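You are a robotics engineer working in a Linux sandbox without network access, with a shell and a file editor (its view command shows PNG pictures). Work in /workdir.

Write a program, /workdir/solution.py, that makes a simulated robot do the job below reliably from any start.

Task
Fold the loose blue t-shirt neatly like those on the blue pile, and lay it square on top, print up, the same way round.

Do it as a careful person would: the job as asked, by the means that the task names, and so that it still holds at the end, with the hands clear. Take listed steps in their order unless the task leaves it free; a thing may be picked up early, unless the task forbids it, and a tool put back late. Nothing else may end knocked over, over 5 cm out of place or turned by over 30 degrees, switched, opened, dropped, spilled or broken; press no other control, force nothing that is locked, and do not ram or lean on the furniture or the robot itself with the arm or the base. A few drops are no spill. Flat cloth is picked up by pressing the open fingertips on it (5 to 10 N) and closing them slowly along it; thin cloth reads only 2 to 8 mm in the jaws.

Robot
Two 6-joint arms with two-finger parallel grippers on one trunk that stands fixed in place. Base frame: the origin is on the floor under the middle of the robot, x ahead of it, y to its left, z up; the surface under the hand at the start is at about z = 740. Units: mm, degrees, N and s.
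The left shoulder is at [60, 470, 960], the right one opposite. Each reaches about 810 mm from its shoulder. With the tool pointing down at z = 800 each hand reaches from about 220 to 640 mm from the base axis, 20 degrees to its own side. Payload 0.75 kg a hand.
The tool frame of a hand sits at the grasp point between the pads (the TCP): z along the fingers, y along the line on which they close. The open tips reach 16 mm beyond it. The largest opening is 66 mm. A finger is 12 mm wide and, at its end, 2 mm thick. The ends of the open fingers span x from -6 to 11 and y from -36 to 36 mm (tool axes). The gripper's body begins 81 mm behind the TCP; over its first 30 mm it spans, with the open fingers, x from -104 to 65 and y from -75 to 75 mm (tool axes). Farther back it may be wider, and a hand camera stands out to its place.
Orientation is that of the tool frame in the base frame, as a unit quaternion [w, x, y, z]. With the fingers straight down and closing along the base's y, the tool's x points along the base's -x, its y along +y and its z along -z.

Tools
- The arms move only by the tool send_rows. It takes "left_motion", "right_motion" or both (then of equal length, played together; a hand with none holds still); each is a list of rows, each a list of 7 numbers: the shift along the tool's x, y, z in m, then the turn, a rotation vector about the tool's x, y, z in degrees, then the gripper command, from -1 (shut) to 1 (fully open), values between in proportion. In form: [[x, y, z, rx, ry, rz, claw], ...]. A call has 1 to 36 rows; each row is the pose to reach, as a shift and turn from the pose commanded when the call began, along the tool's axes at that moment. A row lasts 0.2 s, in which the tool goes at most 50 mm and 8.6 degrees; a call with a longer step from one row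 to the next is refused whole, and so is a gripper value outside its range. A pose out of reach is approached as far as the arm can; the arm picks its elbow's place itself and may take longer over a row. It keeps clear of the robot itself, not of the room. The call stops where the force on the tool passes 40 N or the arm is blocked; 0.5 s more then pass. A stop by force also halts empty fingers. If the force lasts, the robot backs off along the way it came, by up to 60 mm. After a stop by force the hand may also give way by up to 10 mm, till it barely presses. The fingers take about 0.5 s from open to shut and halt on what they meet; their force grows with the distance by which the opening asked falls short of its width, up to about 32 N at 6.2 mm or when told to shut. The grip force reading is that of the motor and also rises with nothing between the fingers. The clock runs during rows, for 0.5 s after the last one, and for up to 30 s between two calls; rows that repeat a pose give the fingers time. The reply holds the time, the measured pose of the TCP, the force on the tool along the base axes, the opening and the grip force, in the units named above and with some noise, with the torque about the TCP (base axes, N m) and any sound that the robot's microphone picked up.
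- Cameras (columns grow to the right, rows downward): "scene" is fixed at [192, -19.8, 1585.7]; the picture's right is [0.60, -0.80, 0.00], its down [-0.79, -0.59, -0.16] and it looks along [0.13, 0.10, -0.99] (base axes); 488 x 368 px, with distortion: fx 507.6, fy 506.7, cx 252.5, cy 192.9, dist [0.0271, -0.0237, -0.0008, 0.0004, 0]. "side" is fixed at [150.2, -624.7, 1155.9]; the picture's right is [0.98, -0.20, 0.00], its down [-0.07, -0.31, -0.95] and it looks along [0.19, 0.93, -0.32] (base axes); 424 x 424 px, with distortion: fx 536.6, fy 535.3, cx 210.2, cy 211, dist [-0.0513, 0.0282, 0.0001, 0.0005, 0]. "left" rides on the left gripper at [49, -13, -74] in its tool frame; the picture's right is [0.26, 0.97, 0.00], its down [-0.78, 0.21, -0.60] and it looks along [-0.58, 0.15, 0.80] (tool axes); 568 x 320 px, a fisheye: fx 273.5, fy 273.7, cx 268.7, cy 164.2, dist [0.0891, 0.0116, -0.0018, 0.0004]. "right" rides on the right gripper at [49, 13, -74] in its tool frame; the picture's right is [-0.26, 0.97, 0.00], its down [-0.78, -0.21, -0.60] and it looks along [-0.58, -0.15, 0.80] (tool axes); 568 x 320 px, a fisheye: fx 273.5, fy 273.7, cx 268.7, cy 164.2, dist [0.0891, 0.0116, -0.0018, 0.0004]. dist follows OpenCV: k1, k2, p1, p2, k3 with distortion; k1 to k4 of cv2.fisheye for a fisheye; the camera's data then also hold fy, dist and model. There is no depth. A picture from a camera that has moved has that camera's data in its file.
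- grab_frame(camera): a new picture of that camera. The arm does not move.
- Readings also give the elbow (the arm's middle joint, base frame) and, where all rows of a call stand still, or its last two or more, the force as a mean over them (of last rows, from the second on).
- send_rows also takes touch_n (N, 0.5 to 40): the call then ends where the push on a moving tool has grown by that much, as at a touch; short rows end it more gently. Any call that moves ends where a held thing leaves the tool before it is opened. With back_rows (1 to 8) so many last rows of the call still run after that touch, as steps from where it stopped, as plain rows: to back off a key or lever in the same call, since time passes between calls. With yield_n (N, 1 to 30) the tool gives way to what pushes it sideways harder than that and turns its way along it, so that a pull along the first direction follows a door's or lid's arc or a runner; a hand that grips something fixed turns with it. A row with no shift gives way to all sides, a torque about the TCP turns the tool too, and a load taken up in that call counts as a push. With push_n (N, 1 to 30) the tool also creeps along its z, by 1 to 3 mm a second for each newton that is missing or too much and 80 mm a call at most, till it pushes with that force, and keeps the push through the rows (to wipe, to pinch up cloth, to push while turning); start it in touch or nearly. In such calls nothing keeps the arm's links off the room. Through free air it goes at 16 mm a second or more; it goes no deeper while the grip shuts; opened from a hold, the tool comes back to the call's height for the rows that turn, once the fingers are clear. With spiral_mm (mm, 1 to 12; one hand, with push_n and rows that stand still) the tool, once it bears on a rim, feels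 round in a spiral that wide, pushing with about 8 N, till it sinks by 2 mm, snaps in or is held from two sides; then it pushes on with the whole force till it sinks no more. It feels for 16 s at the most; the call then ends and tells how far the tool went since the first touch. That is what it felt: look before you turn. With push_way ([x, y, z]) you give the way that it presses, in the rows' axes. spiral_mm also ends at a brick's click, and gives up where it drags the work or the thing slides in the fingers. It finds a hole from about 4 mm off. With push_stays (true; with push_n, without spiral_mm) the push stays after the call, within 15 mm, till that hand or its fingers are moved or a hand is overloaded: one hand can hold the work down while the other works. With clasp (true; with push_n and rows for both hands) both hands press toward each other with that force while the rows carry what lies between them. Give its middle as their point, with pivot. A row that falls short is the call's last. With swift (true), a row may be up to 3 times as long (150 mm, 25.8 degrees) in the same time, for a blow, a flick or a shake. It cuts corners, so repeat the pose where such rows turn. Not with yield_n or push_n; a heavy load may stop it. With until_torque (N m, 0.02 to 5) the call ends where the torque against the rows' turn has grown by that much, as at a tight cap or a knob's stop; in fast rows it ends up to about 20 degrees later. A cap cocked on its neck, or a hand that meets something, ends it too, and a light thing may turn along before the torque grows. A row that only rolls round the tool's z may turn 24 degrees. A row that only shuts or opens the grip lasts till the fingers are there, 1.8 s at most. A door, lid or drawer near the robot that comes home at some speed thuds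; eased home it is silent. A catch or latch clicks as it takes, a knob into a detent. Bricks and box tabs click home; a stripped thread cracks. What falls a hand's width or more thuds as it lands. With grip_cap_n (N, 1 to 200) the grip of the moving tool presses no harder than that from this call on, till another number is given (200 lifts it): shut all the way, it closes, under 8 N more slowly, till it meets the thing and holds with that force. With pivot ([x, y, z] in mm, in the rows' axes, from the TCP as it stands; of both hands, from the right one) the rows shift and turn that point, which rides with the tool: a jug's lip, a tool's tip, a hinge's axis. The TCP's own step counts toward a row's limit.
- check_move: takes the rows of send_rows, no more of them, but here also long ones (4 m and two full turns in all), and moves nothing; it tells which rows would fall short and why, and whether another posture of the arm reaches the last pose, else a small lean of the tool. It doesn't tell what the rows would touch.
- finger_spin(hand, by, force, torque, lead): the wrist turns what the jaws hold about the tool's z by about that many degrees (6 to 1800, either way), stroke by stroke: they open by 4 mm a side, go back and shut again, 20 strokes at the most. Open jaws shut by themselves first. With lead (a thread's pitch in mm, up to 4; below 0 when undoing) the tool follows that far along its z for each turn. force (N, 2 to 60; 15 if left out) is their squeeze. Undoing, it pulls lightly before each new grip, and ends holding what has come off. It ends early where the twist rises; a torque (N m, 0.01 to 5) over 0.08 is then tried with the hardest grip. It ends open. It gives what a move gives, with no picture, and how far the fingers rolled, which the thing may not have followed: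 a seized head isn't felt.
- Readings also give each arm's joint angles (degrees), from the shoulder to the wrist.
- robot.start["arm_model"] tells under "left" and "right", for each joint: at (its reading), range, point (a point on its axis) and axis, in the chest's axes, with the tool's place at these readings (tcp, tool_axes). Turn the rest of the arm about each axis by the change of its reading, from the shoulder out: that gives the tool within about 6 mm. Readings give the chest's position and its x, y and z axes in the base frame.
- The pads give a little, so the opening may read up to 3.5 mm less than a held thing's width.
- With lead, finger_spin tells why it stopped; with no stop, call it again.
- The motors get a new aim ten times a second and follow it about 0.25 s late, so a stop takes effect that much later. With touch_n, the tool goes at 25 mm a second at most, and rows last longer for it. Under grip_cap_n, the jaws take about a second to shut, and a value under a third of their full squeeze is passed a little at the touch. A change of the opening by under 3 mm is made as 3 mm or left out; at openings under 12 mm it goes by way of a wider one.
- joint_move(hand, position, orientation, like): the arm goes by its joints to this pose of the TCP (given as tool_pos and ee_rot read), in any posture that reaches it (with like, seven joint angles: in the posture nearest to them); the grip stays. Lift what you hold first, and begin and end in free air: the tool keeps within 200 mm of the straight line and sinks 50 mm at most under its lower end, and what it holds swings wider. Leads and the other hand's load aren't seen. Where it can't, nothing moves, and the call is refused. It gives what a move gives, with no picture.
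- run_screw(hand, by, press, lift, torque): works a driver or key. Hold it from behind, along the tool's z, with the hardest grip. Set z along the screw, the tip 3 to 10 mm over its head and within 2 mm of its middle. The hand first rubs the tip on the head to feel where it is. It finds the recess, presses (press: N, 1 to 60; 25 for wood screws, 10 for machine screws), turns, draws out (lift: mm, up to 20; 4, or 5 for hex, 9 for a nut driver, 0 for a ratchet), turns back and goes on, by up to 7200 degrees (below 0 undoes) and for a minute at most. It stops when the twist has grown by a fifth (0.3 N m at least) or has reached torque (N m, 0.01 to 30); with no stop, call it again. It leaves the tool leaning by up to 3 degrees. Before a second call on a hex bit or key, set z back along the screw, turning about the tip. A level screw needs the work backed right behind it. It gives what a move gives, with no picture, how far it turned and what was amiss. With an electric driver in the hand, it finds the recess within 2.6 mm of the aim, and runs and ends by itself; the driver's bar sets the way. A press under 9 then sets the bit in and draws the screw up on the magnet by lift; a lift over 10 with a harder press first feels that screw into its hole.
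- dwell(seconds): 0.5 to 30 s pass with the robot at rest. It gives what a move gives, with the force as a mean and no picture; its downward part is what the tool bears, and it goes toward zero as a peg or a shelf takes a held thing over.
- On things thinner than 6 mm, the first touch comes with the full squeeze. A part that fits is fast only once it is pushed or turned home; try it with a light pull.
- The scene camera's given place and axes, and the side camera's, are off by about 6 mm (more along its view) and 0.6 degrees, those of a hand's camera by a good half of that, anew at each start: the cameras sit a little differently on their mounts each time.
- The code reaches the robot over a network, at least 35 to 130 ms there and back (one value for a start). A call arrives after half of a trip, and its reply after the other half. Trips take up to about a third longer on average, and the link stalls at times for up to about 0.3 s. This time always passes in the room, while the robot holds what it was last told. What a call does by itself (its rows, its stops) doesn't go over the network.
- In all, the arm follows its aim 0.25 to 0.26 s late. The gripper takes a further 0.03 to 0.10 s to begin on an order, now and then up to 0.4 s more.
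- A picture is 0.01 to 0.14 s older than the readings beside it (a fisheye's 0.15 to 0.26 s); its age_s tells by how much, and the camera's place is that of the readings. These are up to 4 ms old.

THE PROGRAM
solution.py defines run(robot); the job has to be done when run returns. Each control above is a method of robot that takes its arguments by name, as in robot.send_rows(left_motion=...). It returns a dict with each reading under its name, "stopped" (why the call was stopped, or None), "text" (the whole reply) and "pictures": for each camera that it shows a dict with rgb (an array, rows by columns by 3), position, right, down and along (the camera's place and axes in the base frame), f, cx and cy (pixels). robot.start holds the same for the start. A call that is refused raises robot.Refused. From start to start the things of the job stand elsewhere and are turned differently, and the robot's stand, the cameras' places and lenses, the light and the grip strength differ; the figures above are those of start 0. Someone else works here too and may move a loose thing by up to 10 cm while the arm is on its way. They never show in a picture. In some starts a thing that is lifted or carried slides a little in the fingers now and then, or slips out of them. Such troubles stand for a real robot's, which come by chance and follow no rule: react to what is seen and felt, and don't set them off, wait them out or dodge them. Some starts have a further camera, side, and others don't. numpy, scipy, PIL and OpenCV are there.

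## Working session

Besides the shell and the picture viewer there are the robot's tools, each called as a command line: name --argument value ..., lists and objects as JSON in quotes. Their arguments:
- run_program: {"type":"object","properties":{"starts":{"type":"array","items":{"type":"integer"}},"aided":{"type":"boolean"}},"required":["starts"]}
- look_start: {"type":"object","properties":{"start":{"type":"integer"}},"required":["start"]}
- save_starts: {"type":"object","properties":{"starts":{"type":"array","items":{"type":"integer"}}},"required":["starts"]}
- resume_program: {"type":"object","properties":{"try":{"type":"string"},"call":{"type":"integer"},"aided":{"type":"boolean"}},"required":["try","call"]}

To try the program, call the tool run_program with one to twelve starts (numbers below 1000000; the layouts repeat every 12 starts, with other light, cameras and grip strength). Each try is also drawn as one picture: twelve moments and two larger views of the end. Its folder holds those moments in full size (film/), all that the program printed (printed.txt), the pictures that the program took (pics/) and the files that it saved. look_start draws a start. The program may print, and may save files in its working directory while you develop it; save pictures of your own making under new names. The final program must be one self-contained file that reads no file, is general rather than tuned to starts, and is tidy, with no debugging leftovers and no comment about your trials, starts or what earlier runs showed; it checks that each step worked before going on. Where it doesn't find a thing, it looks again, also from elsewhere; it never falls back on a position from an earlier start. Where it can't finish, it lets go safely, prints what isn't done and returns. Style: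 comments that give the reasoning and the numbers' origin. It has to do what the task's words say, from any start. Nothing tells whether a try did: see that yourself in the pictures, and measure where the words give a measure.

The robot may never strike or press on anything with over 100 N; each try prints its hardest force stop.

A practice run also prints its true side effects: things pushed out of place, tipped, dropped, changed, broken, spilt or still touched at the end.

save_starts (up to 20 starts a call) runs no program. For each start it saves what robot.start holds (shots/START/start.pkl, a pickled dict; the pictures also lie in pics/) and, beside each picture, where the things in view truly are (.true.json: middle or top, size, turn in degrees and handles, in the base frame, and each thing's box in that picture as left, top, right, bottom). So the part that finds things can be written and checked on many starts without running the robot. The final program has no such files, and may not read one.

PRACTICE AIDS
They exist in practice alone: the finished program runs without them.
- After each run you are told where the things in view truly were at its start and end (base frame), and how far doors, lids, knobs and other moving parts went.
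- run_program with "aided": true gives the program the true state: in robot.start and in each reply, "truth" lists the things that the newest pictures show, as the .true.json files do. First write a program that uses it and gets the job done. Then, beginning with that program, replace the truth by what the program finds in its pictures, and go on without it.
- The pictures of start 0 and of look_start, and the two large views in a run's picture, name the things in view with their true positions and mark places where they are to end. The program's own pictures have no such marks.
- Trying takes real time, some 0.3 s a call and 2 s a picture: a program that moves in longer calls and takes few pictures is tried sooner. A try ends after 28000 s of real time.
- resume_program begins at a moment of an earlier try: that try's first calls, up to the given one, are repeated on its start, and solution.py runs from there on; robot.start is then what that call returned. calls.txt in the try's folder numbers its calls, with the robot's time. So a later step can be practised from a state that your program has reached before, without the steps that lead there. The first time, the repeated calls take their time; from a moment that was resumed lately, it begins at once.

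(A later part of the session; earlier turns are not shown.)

View /workdir/m.png

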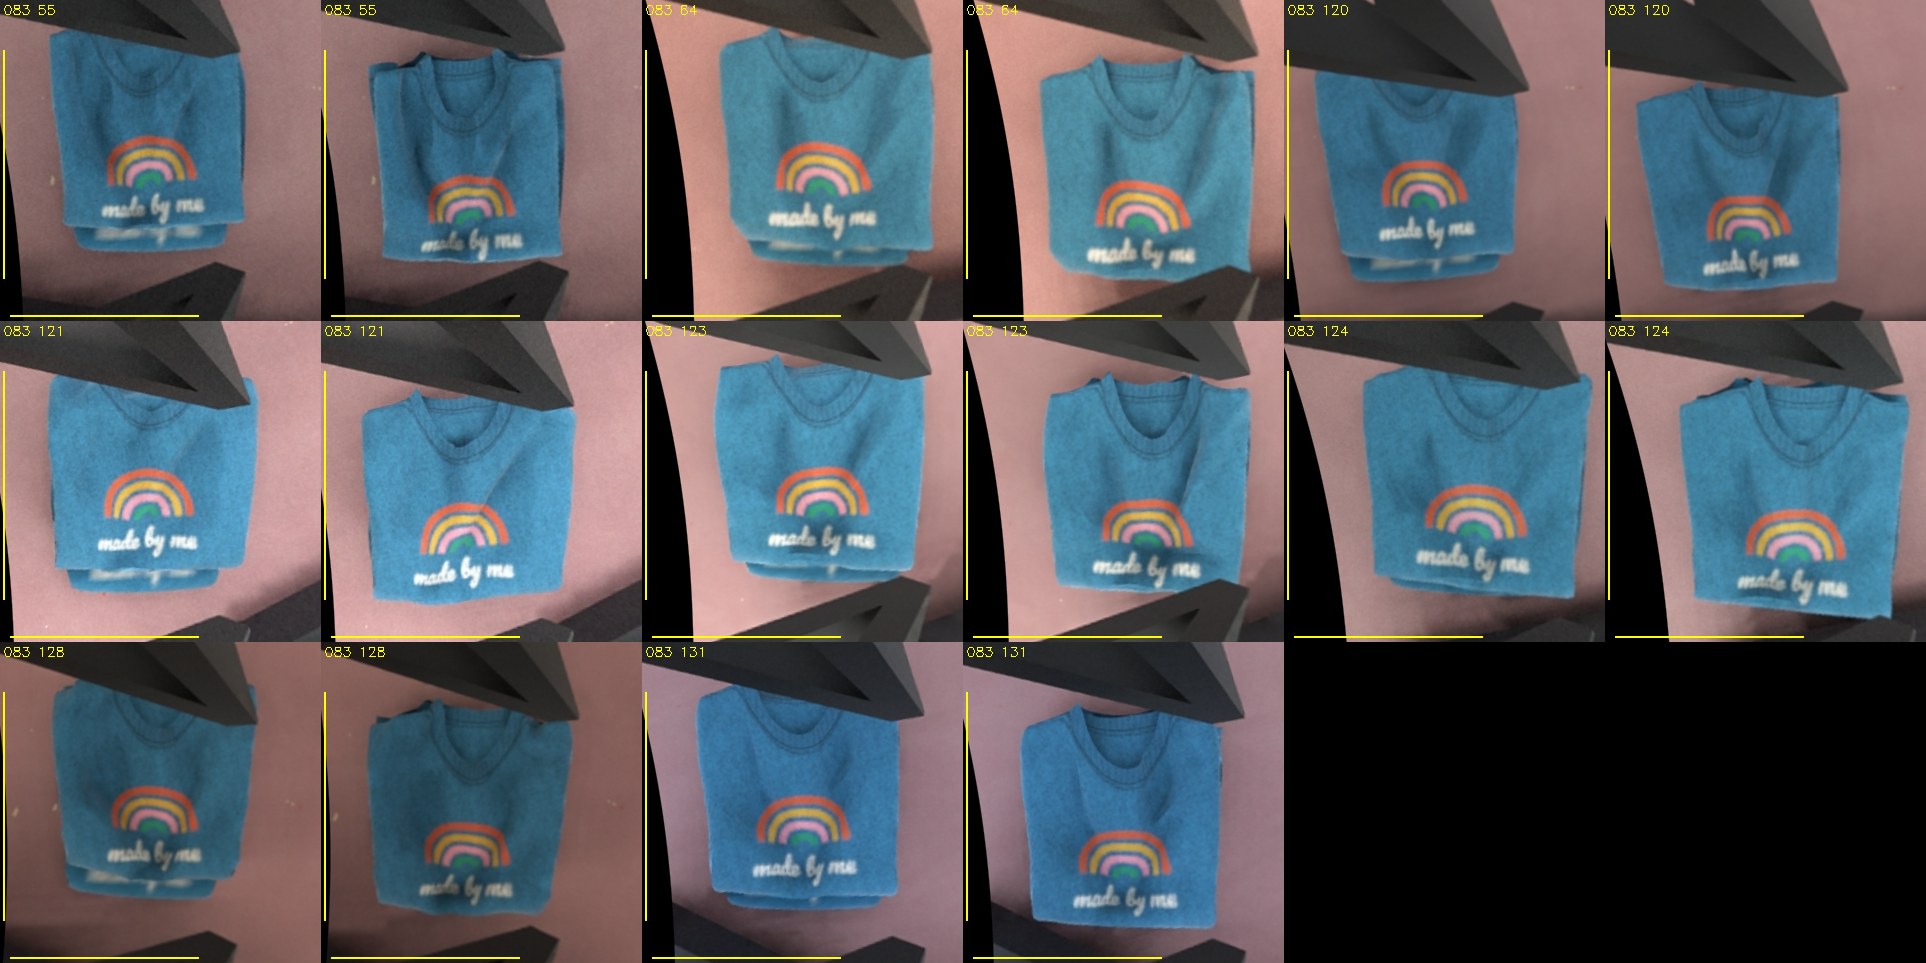

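```bash
cd /workdir && for s in 121 128 120; do grep -vE "^ +(look|press|miss)|^MARK|^TRUTH|^down|^PILE" runs/083_start$s/log.txt | head -22 | cut -c1-150; grep "TRUTH half" runs/083_start$s/log.txt | cut -c1-130; done; sed -n '/^def fold_side/,/^def one_side/p' src/d_fold.py | grep DEV
```

```text
locate [189.  84.] -4.0 0.99
shut t 16.2 | l [537. 298. 731.] e[ 4. -9. 10.] F[-7.  2. 10.] w2.0
unmoved [0. 4.] 0.98
end t 21.4 | l [533.  50. 758.] e[ 3. -0.  4.] F[-2.  1.  3.] w2.0
locate [192.  90.] -4.0 0.99
  lies [103. 103.] wish [94 89] pull [ -3. -26.] [(20, 103), (70, 103), (120, 102), (170, 103), (220, 102), (270, 103)]
end t 23.1 | l [528.  26. 758.] e[ 1.  1. -3.] F[ 9. -8.  1.] w2.0
locate [194.  90.] -4.0 0.99
  lies [95. 88.] wish [94 89] pull [ 0. -0.] [(20, 95), (70, 94), (120, 92), (170, 91), (220, 89), (270, 91)]
locate [207.  93.] -4.0 0.98
locate [206.  90.] -4.0 0.99
first [97. 94. 99.]
shut t 38.2 | r [ 503. -168.  731.] e[ 4.  9. 11.] F[ 2.  2. 10.] w3.1
unmoved [0. 0.] 0.98
pull [  0. -55.   0.]
locate [219.  61.] -8.6 0.98
end t 45.4 | r [544.  30. 764.] e[1. 1. 4.] F[-2. -2.  4.] w3.1
locate [222.  69.] -10.6 0.98
  lies [91. 87.] wish [91. 83.] pull [-2.  5.] [(20, 92), (70, 90), (120, 89), (170, 88), (220, 88), (270, 88), (320, 88)]
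locate [221.  72.] -10.6 0.98
strip [223.  70.] -10.2 len 432.0 w [189, 189, 185, 185, 191] off 14.6
pull 1 [-34.  -6.   0.] to [194.  61.   0.] -6
TRUTH half {'corners': [[406, -63, 758], [433, 136, 744], [242, 166, 775], [214, -43, 749]], 'top_z': 783, 'own_corners': [[224, -
locate [200. -49.] 4.0 0.98
shut t 9.9 | r [ 527. -282.  732.] e[3. 5. 9.] F[-6. -1. 11.] w2.3
unmoved [  1. -12.] 0.96
end t 14.8 | r [522. -30. 758.] e[1. 1. 4.] F[2. 2. 4.] w2.3
locate [202. -53.] 2.0 0.99
  lies [115.  91.] wish [94 89] pull [11. 13.] [(20, 115), (70, 111), (120, 106), (170, 103), (220, 103), (270, 98)]
end t 16.4 | r [533. -17. 758.] e[-0. -1.  1.] F[-3. -4.  3.] w2.3
locate [204. -55.] 2.5 0.99
  lies [93. 90.] wish [94 89] pull [-0.  1.] [(20, 94), (70, 91), (120, 90), (170, 92), (220, 91), (270, 90)]
locate [196. -73.] 2.5 0.98
locate [196. -72.] 2.5 0.98
first [95. 92. 95.]
shut t 29.9 | l [511. 198. 730.] e[ 3. -6. 10.] F[-8.  5. 10.] w2.5
unmoved [0. 0.] 0.97
pull [ 0. 48.  0.]
locate [208. -51.] 7.6 0.98
end t 37.0 | l [542.  -2. 762.] e[-0.  1.  1.] F[-11.  11.   4.] w2.3
locate [208. -54.] 8.6 0.98
  lies [116.  90.] wish [93. 83.] pull [  8. -23.] [(20, 116), (70, 110), (120, 107), (170, 108), (220, 101), (270, 101)]
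end t 38.5 | l [553. -23. 762.] e[ 2. -1.  4.] F[ 3. -2.  3.] w2.3
locate [210. -55.] 8.6 0.98
  lies [86. 84.] wish [93. 83.] pull [-1. -2.] [(20, 86), (70, 86), (120, 85), (170, 85), (220, 83), (270, 86)]
TRUTH half {'corners': [[230, -131, 754], [415, -108, 760], [397, 69, 762], [199, 48, 776]], 'top_z': 786, 'own_corners': [[227, -
locate [234. -78.] 22.0 0.99
shut t 10.7 | l [441. 251. 732.] e[ 4. -5.  9.] F[-1.  2. 10.] w1.7
unmoved [0. 0.] 0.99
end t 15.7 | l [545.  27. 759.] e[1. 1. 3.] F[-15.  14.   3.] w1.4
locate [235. -76.] 22.0 1.0
  lies [108. 114.] wish [94 89] pull [ -6. -45.] [(20, 109), (70, 110), (120, 109), (170, 108), (220, 109), (270, 111), (320, 114)]
end t 17.5 | l [551.   2. 759.] e[1. 1. 1.] F[-12.  12.   4.] w1.4
locate [235. -76.] 22.0 1.0
  lies [ 95. 103.] wish [94 89] pull [ -7. -21.] [(20, 95), (70, 97), (120, 96), (170, 96), (220, 97), (270, 99), (320, 104)]
end t 19.2 | l [552. -20. 759.] e[ 1.  0. -1.] F[ 9. -8. -0.] w1.4
locate [235. -76.] 22.0 0.99
  lies [95. 93.] wish [94 89] pull [-2. -6.] [(20, 93), (70, 94), (120, 94), (170, 94), (220, 94), (270, 91)]
locate [239. -83.] 22.5 1.0
locate [239. -83.] 22.5 1.0
first [94. 93. 96.]
shut t 33.1 | r [ 619. -182.  729.] e[ 4. 10. 16.] F[ 9.  7. 10.] w2.2
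unmoved [ 2. -4.] 0.99
pull [  0. -72.   0.]
locate [252. -85.] 11.5 0.99
end t 40.6 | r [570.  -7. 766.] e[ 3. -1.  3.] F[-4. -3.  3.] w2.2
locate [254. -89.] 11.5 1.0
  lies [108.  87.] wish [94. 83.] pull [ 6. 13.] [(20, 108), (70, 104), (120, 101), (170, 97), (220, 96), (270, 94), (320, 94)]
TRUTH half {'corners': [[233, -122, 755], [431, -112, 756], [420, 77, 753], [213, 68, 768]], 'top_z': 783, 'own_corners': [[236, -
        log('pull', pull.round())  #DEV
        truth('pulled')  #DEV
        show(arms, 'end', [hand])  #DEV
        truth('hold%d' % centre)  #DEV
        log('  lies', lies.round(), 'wish', np.round(widths), 'pull', pull.round(), [(int(-side * a[i]), int(width[i])) for i in range(0, len(a), 50)])  #DEV
```

```bash
cd /workdir && for s in 124 64 131 123 120 55; do echo "-- $s"; sed -n '/MARK over/,$p' runs/083_start$s/log.txt | grep -E "press|^shut|STOP|SHORT" | sed "s/np.float64//g;s/   press \[('l', //;s/[]()]//g;s/shut t.*e\[/  SHUT e[/" | tr '\n' ';' | sed 's/;  SHUT\([^;]*\);/ SHUT\1\n/g'; done
```

```text
-- 124
0.45, 814.1, 3.2, 5.0;0.45, 810.7, 3.0, 5.0;0.45, 807.8, 3.2, 5.8;0.45, 804.4, 2.6, 5.8;0.45, 802.6, 3.6, 5.3;0.45, 800.2, 4.3, 12.8;0.45, 799.4, 5.1, 20.2 SHUT e[13. -4.  8. F[ 1. -1. 17. w4.5
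0.39, 814.2, 2.9, 4.5;0.39, 811.1, 2.5, 5.1;0.39, 808.6, 2.7, 4.9;0.39, 805.7, 2.5, 5.3;0.39, 803.5, 2.9, 7.3;0.39, 802.6, 3.8, 13.2;0.39, 802.1, 4.6, 20.1 SHUT e[11. -3.  5. F[ 4. -2. 11. w3.9
-- 64
0.43, 814.0, 3.0, 4.1;0.43, 810.9, 2.8, 4.7;0.42, 808.0, 2.9, 4.8;0.42, 804.0, 1.9, 6.5;0.43, 802.1, 2.3, 10.7;0.42, 800.9, 2.6, 10.9;0.43, 799.4, 2.6, 15.5;0.43, 799.0, 3.7, 21.7 SHUT e[14. -5.  8. F[ 2. -2. 18. w4.3
0.4, 812.6, 1.4, 3.9;0.4, 809.7, 1.3, 4.9;0.4, 807.6, 2.0, 5.7;0.4, 805.0, 1.9, 5.0;0.4, 802.3, 2.0, 7.7;0.4, 801.0, 2.4, 10.1;0.4, 800.5, 3.3, 13.9;0.4, 800.0, 4.3, 14.5;0.4, 799.4, 5.1, 21.2 SHUT e[13. -5.  8. F[-0. -2. 20. w4.0
-- 131
0.47, 813.9, 3.2, 4.4;0.47, 810.6, 3.2, 4.5;0.47, 807.2, 3.1, 5.0;0.47, 805.3, 4.5, 6.3;0.47, 803.8, 5.7, 16.1;0.47, 803.4, 7.0, 22.7 SHUT e[10. -1.  6. F[7. 2. 7. w3.8
0.41, 814.0, 2.9, 4.9;0.41, 811.8, 3.6, 4.8;0.41, 808.7, 3.4, 5.3;0.42, 806.3, 3.8, 5.4;0.42, 804.3, 4.5, 14.1;0.42, 804.0, 5.7, 17.5;0.42, 803.3, 6.5, 26.2 SHUT e[10. -2.  6. F[ 3.  2. 11. w3.8
-- 123
0.55, 811.9, 1.7, 4.0;0.55, 808.0, 1.6, 4.5;0.55, 804.2, 1.7, 6.0;0.55, 801.9, 2.7, 7.7;0.55, 801.1, 4.2, 16.5;0.55, 801.0, 6.1, 20.8 SHUT e[13. -5.  8. F[ 6. -2. 19. w3.6
0.49, 812.4, 1.8, 4.5;0.49, 807.7, 0.6, 4.2;0.49, 804.4, 0.8, 6.6;0.5, 802.9, 1.9, 9.4;0.5, 802.4, 3.2, 11.3;0.5, 801.6, 4.1, 17.3;0.5, 800.9, 5.1, 24.0 SHUT e[14. -5.  8. F[ 3. -3. 19. w4.4
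-- 120
0.49, 814.4, 3.8, 4.7;0.49, 810.3, 3.2, 4.3;0.49, 807.0, 3.3, 5.8;0.49, 805.5, 4.8, 13.4;0.49, 805.1, 6.2, 18.6 SHUT e[ 7. -4.  5. F[ 4.  0. 10. w3.1
0.45, 813.8, 2.9, 4.9;0.44, 810.4, 2.6, 5.6;0.44, 807.6, 2.7, 5.1;0.45, 805.6, 3.7, 13.0;0.45, 805.4, 5.1, 14.6;0.45, 804.9, 6.2, 23.8 SHUT e[ 8. -4.  5. F[2. 1. 8. w3.4
-- 55
0.52, 813.8, 3.5, 3.9;0.52, 810.4, 3.7, 4.4;0.52, 807.1, 4.1, 6.0;0.53, 805.5, 5.7, 15.3;0.53, 805.0, 7.0, 22.5 SHUT e[ 8. -3.  5. F[3. 0. 8. w3.2
0.48, 814.0, 3.4, 4.2;0.48, 810.6, 3.3, 6.0;0.48, 808.3, 3.9, 5.3;0.48, 805.8, 4.6, 9.0;0.48, 805.3, 5.8, 13.8;0.48, 804.8, 7.0, 22.4 SHUT e[ 9. -3.  5. F[4. 1. 8. w3.6
```

```bash
cd /workdir && ls && wc -l src/*.py && cat src/a_base.py
```

```text
an2.py
an3.py
an4.py
an5.py
an6.py
an7.py
cks.txt
cv.py
dev
e2.py
ed.py
ev.py
ex.sh
f1.py
geo.py
h2.py
h3.py
h4.py
hl.py
hv.py
k1.py
lg.sh
m.png
m1.png
m2.png
mk.py
mm.py
mont.py
ms.py
nv.py
ov.py
pics
pv.py
rk.py
rs.py
runs
s2.sh
shots
sm.sh
solution.py
sq.py
src
start0
t1.py
t10.py
t11.py
t12.py
t13.py
t14.py
t15.py
t16.py
t17.py
t18.py
t19.py
t2.py
t20.py
t21.py
t22.py
t23.py
t24.py
t3.py
t4.py
t5.py
t6.py
t7.py
t8.py
t9.py
tm.py
tr.py
tr.txt
tv.py
tv2.py
v1.py
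v2.py
v3.py
v4.py
zv.py
  248 src/a_base.py
  218 src/b_see.py
  183 src/c_grip.py
  269 src/d_fold.py
   48 src/dev.py
  252 src/e_lay.py
   42 src/f_run.py
   24 src/p1.py
   21 src/r1.py
    1 src/rs.py
   34 src/x1.py
    8 src/x2.py
    0 src/x3.py
    3 src/x4.py
   12 src/x5.py
    8 src/x6.py
   34 src/x7.py
   22 src/x8.py
   10 src/x9.py
 1437 total
"""Folds the loose t-shirt like those on the pile, and lays it square on top of them.

The shirt lies face down with its hem toward the robot. Each side is turned in by its cuff, and
both hands lay the collar end over the hem, which brings the print up. Only the left hand reaches
the pile, and a folded shirt falls open if one hand lifts it. So that hand tows it: first round on
the table, to head like the pile, then up onto the pile, and last square with the pile's edges.

Cloth is only ever pulled, since it buckles when pushed. Lengths are in mm, angles in degrees.
"""
import re

import cv2
import numpy as np
from scipy import ndimage
from scipy.spatial.transform import Rotation as Rot

HANDS = ('left', 'right')
SIDE = {'left': 1, 'right': -1}
TABLE = 740.0           # its height in the base frame
CLOTH = TABLE + 4       # top of the flat shirt: two layers of 2 mm


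class Trouble(Exception):
    """A step did not work; the text says which."""


# ---------------------------------------------------------------- geometry

def unit(angle):
    return np.array([np.cos(np.radians(angle)), np.sin(np.radians(angle)), 0.0])


def bearing(v):
    return float(np.degrees(np.arctan2(v[1], v[0])))


class Frame:
    """Axes on the table: a runs along the heading, l to the left of it."""

    def __init__(self, origin, heading):
        self.origin = np.array([origin[0], origin[1], 0.0])
        self.heading = float(heading)
        self.axes = np.array([unit(heading), unit(heading + 90), [0, 0, 1]])

    def __call__(self, a, l, z=0.0):
        return self.origin + np.stack(np.broadcast_arrays(a, l, z), -1) @ self.axes

    def local(self, points):
        return (np.asarray(points)[..., :2] - self.origin[:2]) @ self.axes[:2, :2].T

    def moved(self, a, l, turn=0.0):
        return Frame(self(a, l), self.heading + turn)

    def shifted(self, by):
        return Frame(self.origin[:2] + by[:2], self.heading)


# -------------------------------------------------------------------- arms

SHOULDER = {h: np.array([60.0, 470.0 * SIDE[h], 960.0]) for h in HANDS}
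TIP = np.array([2.0, 0.0, 16.0])    # middle of the fingertips, tool axes
CAMERA = np.array([49.0, -13.0, -74.0]) - TIP       # the left hand's camera, from there
# Corners of the gripper's body, camera and fingers, tool axes.
HULL = np.array([(x, y, -81) for x in (-37, 25) for y in (-73, 73)]
                + [(61, y, z) for y in (-25, 25) for z in (-62, -86)] + [(-104, y, -81) for y in (-20, 20)]
                + [(x, y, -55) for x in (-25, 25) for y in (-37, 37)]
                + [(0, y, 16) for y in (-20, 20)], float)
SHORTFALL = re.compile(r'(left|right) hand out of reach.*?row (\d+).*?short by ([\d.]+) mm and ([\d.]+)')


def posture(azimuth, tilt=0.0):
    """Fingers down, leaning by tilt toward azimuth and closing level across it."""
    return Rot.from_euler('ZY', [azimuth, 180 - tilt], degrees=True)


def tilt_of(rot):
    return np.degrees(np.arccos(np.clip(-rot.apply([0, 0, 1])[2], -1, 1)))


def in_reach(hand, tip, rot, spare=0.0):
    """The wrist lies 216 mm behind the tips, on two links of 303 mm.

    The shoulder joint ends with the upper arm 9 degrees above level; 2 more are kept.
    """
    wrist = tip - rot.apply([2, 0, 216]) - SHOULDER[hand]
    far = np.linalg.norm(wrist) + spare
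    return far <= 594 and np.degrees(np.arccos(far / 606) + np.arcsin(wrist[2] / far)) >= 11


def reached(hand, tip, rot, spare):
    """The pose nearest to this one that is in reach: it leans out first, then falls short.

    At 48 degrees the hand's camera comes down to the level of the tips.
    """
    out = bearing(tip - SHOULDER[hand])
    while not in_reach(hand, tip, rot, spare if tilt_of(rot) < 40 else 0):
        if tilt_of(rot) < 48:
            rot = Rot.from_rotvec(unit(out - 90) * np.radians(0.5)) * rot
        else:
            tip = tip - unit(out)
    return tip, rot


def level_posture(hand, tip, azimuth, least=0, spare=6):
    """Posture in which both fingertips meet the table at tip, or None if there is none."""
    for tilt in range(least, 43, 2):
        if in_reach(hand, np.r_[tip[:2], TABLE - 10], posture(azimuth, tilt), spare):
            return posture(azimuth, tilt)
    return None


def base_gap(hand, tip, rot):
    """Room between the hand and the robot's base plate (x < 175, z < 830) or the round foot under its shoulder."""
    points = tip + rot.apply(HULL - TIP)
    foot = np.linalg.norm(np.c_[points[:, :2] - SHOULDER[hand][:2], (points[:, 2] - 865).clip(0)], axis=1) - 95
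    return np.minimum(np.maximum(points[:, 0] - 175, points[:, 2] - 830), foot).min()


def pose(hand, tip, rot, opening=0, spare=0):
    """The nearest pose that is in reach and keeps the 13 mm from the base that the robot asks for."""
    for _ in range(3):
        while base_gap(hand, tip, rot) < 13:
            tip = tip + [1, 0, 0]
        tip, rot = reached(hand, tip, rot, spare)
    return tip, rot, opening


def claw(opening):
    return -1.0 if opening <= 0 else min(1.0, opening / 33 - 1)


class Arms:
    """Moves the fingertips through absolute poses: (place, rotation, opening in mm)."""

    def __init__(self, robot):
        self.robot = robot
        self.last = robot.start
        self.goal = {h: (self.tip(h), self.rot(h), 66) for h in HANDS}
        self.scene_error = np.zeros(3)      # where the hands find things, less where the scene camera shows them

    def rot(self, hand):
        w, x, y, z = self.last[hand + '_ee_rot']
        return Rot.from_quat([x, y, z, w])

    def tip(self, hand):
        return np.array(self.last[hand + '_tool_pos']) + self.rot(hand).apply(TIP)

    def lag(self, hand):
        """How far the soft arm rests from its command."""
        return self.tip(hand) - self.goal[hand][0]

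    def width(self, hand):
        return self.last[hand + '_gripper_width']

    def press(self, hand):
        return self.last[hand + '_contact_force'][2]

    def picture(self, camera):
        reply = self.robot.grab_frame(camera=camera)
        dev_picture(reply)  #DEV
        picture = reply['pictures'][camera]
        return dict(picture, position=picture['position'] + self.scene_error) if camera == 'scene' else picture

    def nudge(self, hand, by=(0, 0, 0), opening=None):
        tip, rot, old = self.goal[hand]
        return tip + by, rot, old if opening is None else opening

    def play(self, paths, **options):
        """Runs the hands' lists of poses together, cut into rows of lawful length."""
        count = max(len(path) for path in paths.values())
        rows, at = {h: [] for h in paths}, {h: self.goal[h] for h in paths}
        for i in range(count):
            to = {h: path[min(i, len(path) - 1)] for h, path in paths.items()}
            turns = {h: (to[h][1] * at[h][1].inv()).as_rotvec() for h in paths}
            # A row may go 50 mm and 8.6 degrees. In a turn the TCP goes up to 3 mm farther than the tips.
            parts = 1 + int(max(max(np.linalg.norm(to[h][0] - at[h][0]) / 46,
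                                    np.degrees(np.linalg.norm(turns[h])) / 8.4) for h in paths))
            for h in paths:
                rows[h] += [(at[h][0] + (to[h][0] - at[h][0]) * u, Rot.from_rotvec(turns[h] * u) * at[h][1], to[h][2])
                            for u in np.arange(1, parts + 1) / parts]
            at = to
        done = self.send({h: rows[h][:36] for h in paths}, options)
        if any(rows[h][done:] for h in paths):
            self.play({h: rows[h][done:] for h in paths}, **options)

    def send(self, rows, options):
        """One call. Gives how many rows were run, since a row that falls short is a call's last."""
        motions = {}
        for h, poses in rows.items():
            tip0, rot0, _ = self.goal[h]
            back, tcp0 = rot0.inv(), tip0 - rot0.apply(TIP)
            motions[h + '_motion'] = [[*(back.apply(tip - rot.apply(TIP) - tcp0) / 1000).tolist(),
                                       *(back * rot).as_rotvec(degrees=True).tolist(), claw(opening)]
                                      for tip, rot, opening in poses]
        self.last = self.robot.send_rows(**motions, **options)
        if self.last['stopped']: log('STOPPED', self.last['stopped'], self.last['text'].replace('\n', ' ; ')[:900])  #DEV
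        short = SHORTFALL.findall(self.last['text'])
        if short: log('SHORT', [l for l in self.last['text'].split('\n') if 'out of reach' in l], {h: (p[-1][0].round(), tilt_of(p[-1][1]).round()) for h, p in rows.items()})  #DEV
        done = min([int(row) for _, row, _, _ in short] + [len(poses) for poses in rows.values()])
        for h, poses in rows.items():
            self.goal[h] = poses[done - 1]
        # Rows count from the pose commanded. After a shortfall or a stop, that is about where the hand is.
        for h, _, millimetres, degrees in short:
            tip, rot, opening = self.goal[h]
            self.goal[h] = (self.tip(h) if float(millimetres) > 5 else tip,
                            self.rot(h) if float(degrees) > 1 else rot, opening)
        if self.last['stopped']:
            for h in rows:
                self.rebase(h)
            raise Trouble('a move was stopped: ' + self.last['stopped'])
        return done

    def rebase(self, hand):
        self.goal[hand] = self.tip(hand), self.rot(hand), self.goal[hand][2]

    def park(self, hands=HANDS):
        """High up and aside, where the hands hide nothing of the shirt from the scene camera."""
        self.play({h: [(np.array([300.0, 540.0 * SIDE[h], 995.0]), posture(-50 * SIDE[h]), self.goal[h][2])]
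                   for h in hands})
        # Here a hand rests within 9 mm and 2 degrees of its command. More is left over from a stop.
        for h in hands:
            if np.linalg.norm(self.lag(h)) > 10 or (self.rot(h) * self.goal[h][1].inv()).magnitude() > np.radians(2.5):
                log('REBASE', h, self.lag(h).round(), np.degrees((self.rot(h) * self.goal[h][1].inv()).magnitude()))  #DEV
                self.rebase(h)

    def clear(self):
        """Lets go of everything, lifts the hands straight off the cloth and parks them."""
        low = [h for h in HANDS if self.tip(h)[2] < 900]
        if low:
            let_go(self, low, 44)
        self.park()


def let_go(arms, hands, opening, lift=90, away=None):
    """Opens and lifts the hands. One that presses is eased first, or its opening fingers would snag.

    The finger on the cloth would push up a ridge as it opens, so a hand that has laid cloth down
    moves away from it meanwhile, by the vector given: a little more than that finger's stroke.
    """
    # Each step is a share of the way away, a height and an opening.
    if away:
        steps = [(0, 0, 16), (0.3, 0, 16), (0.6, 0, (16 + opening) / 2), (0.9, 4, opening)]
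    else:
        steps, away = [(0, 0, opening)], dict.fromkeys(hands, 0)
    steps = [(0, 0, None), *steps, (1, 20, opening), (1, lift, opening)]
    ease = {h: np.clip(arms.lag(h)[2] - 5, 0, 15) for h in hands}
    arms.play({h: [pose(h, *arms.nudge(h, u * away[h] + np.array([0, 0, ease[h] + up]), width))
                   for u, up, width in steps] for h in hands})
```

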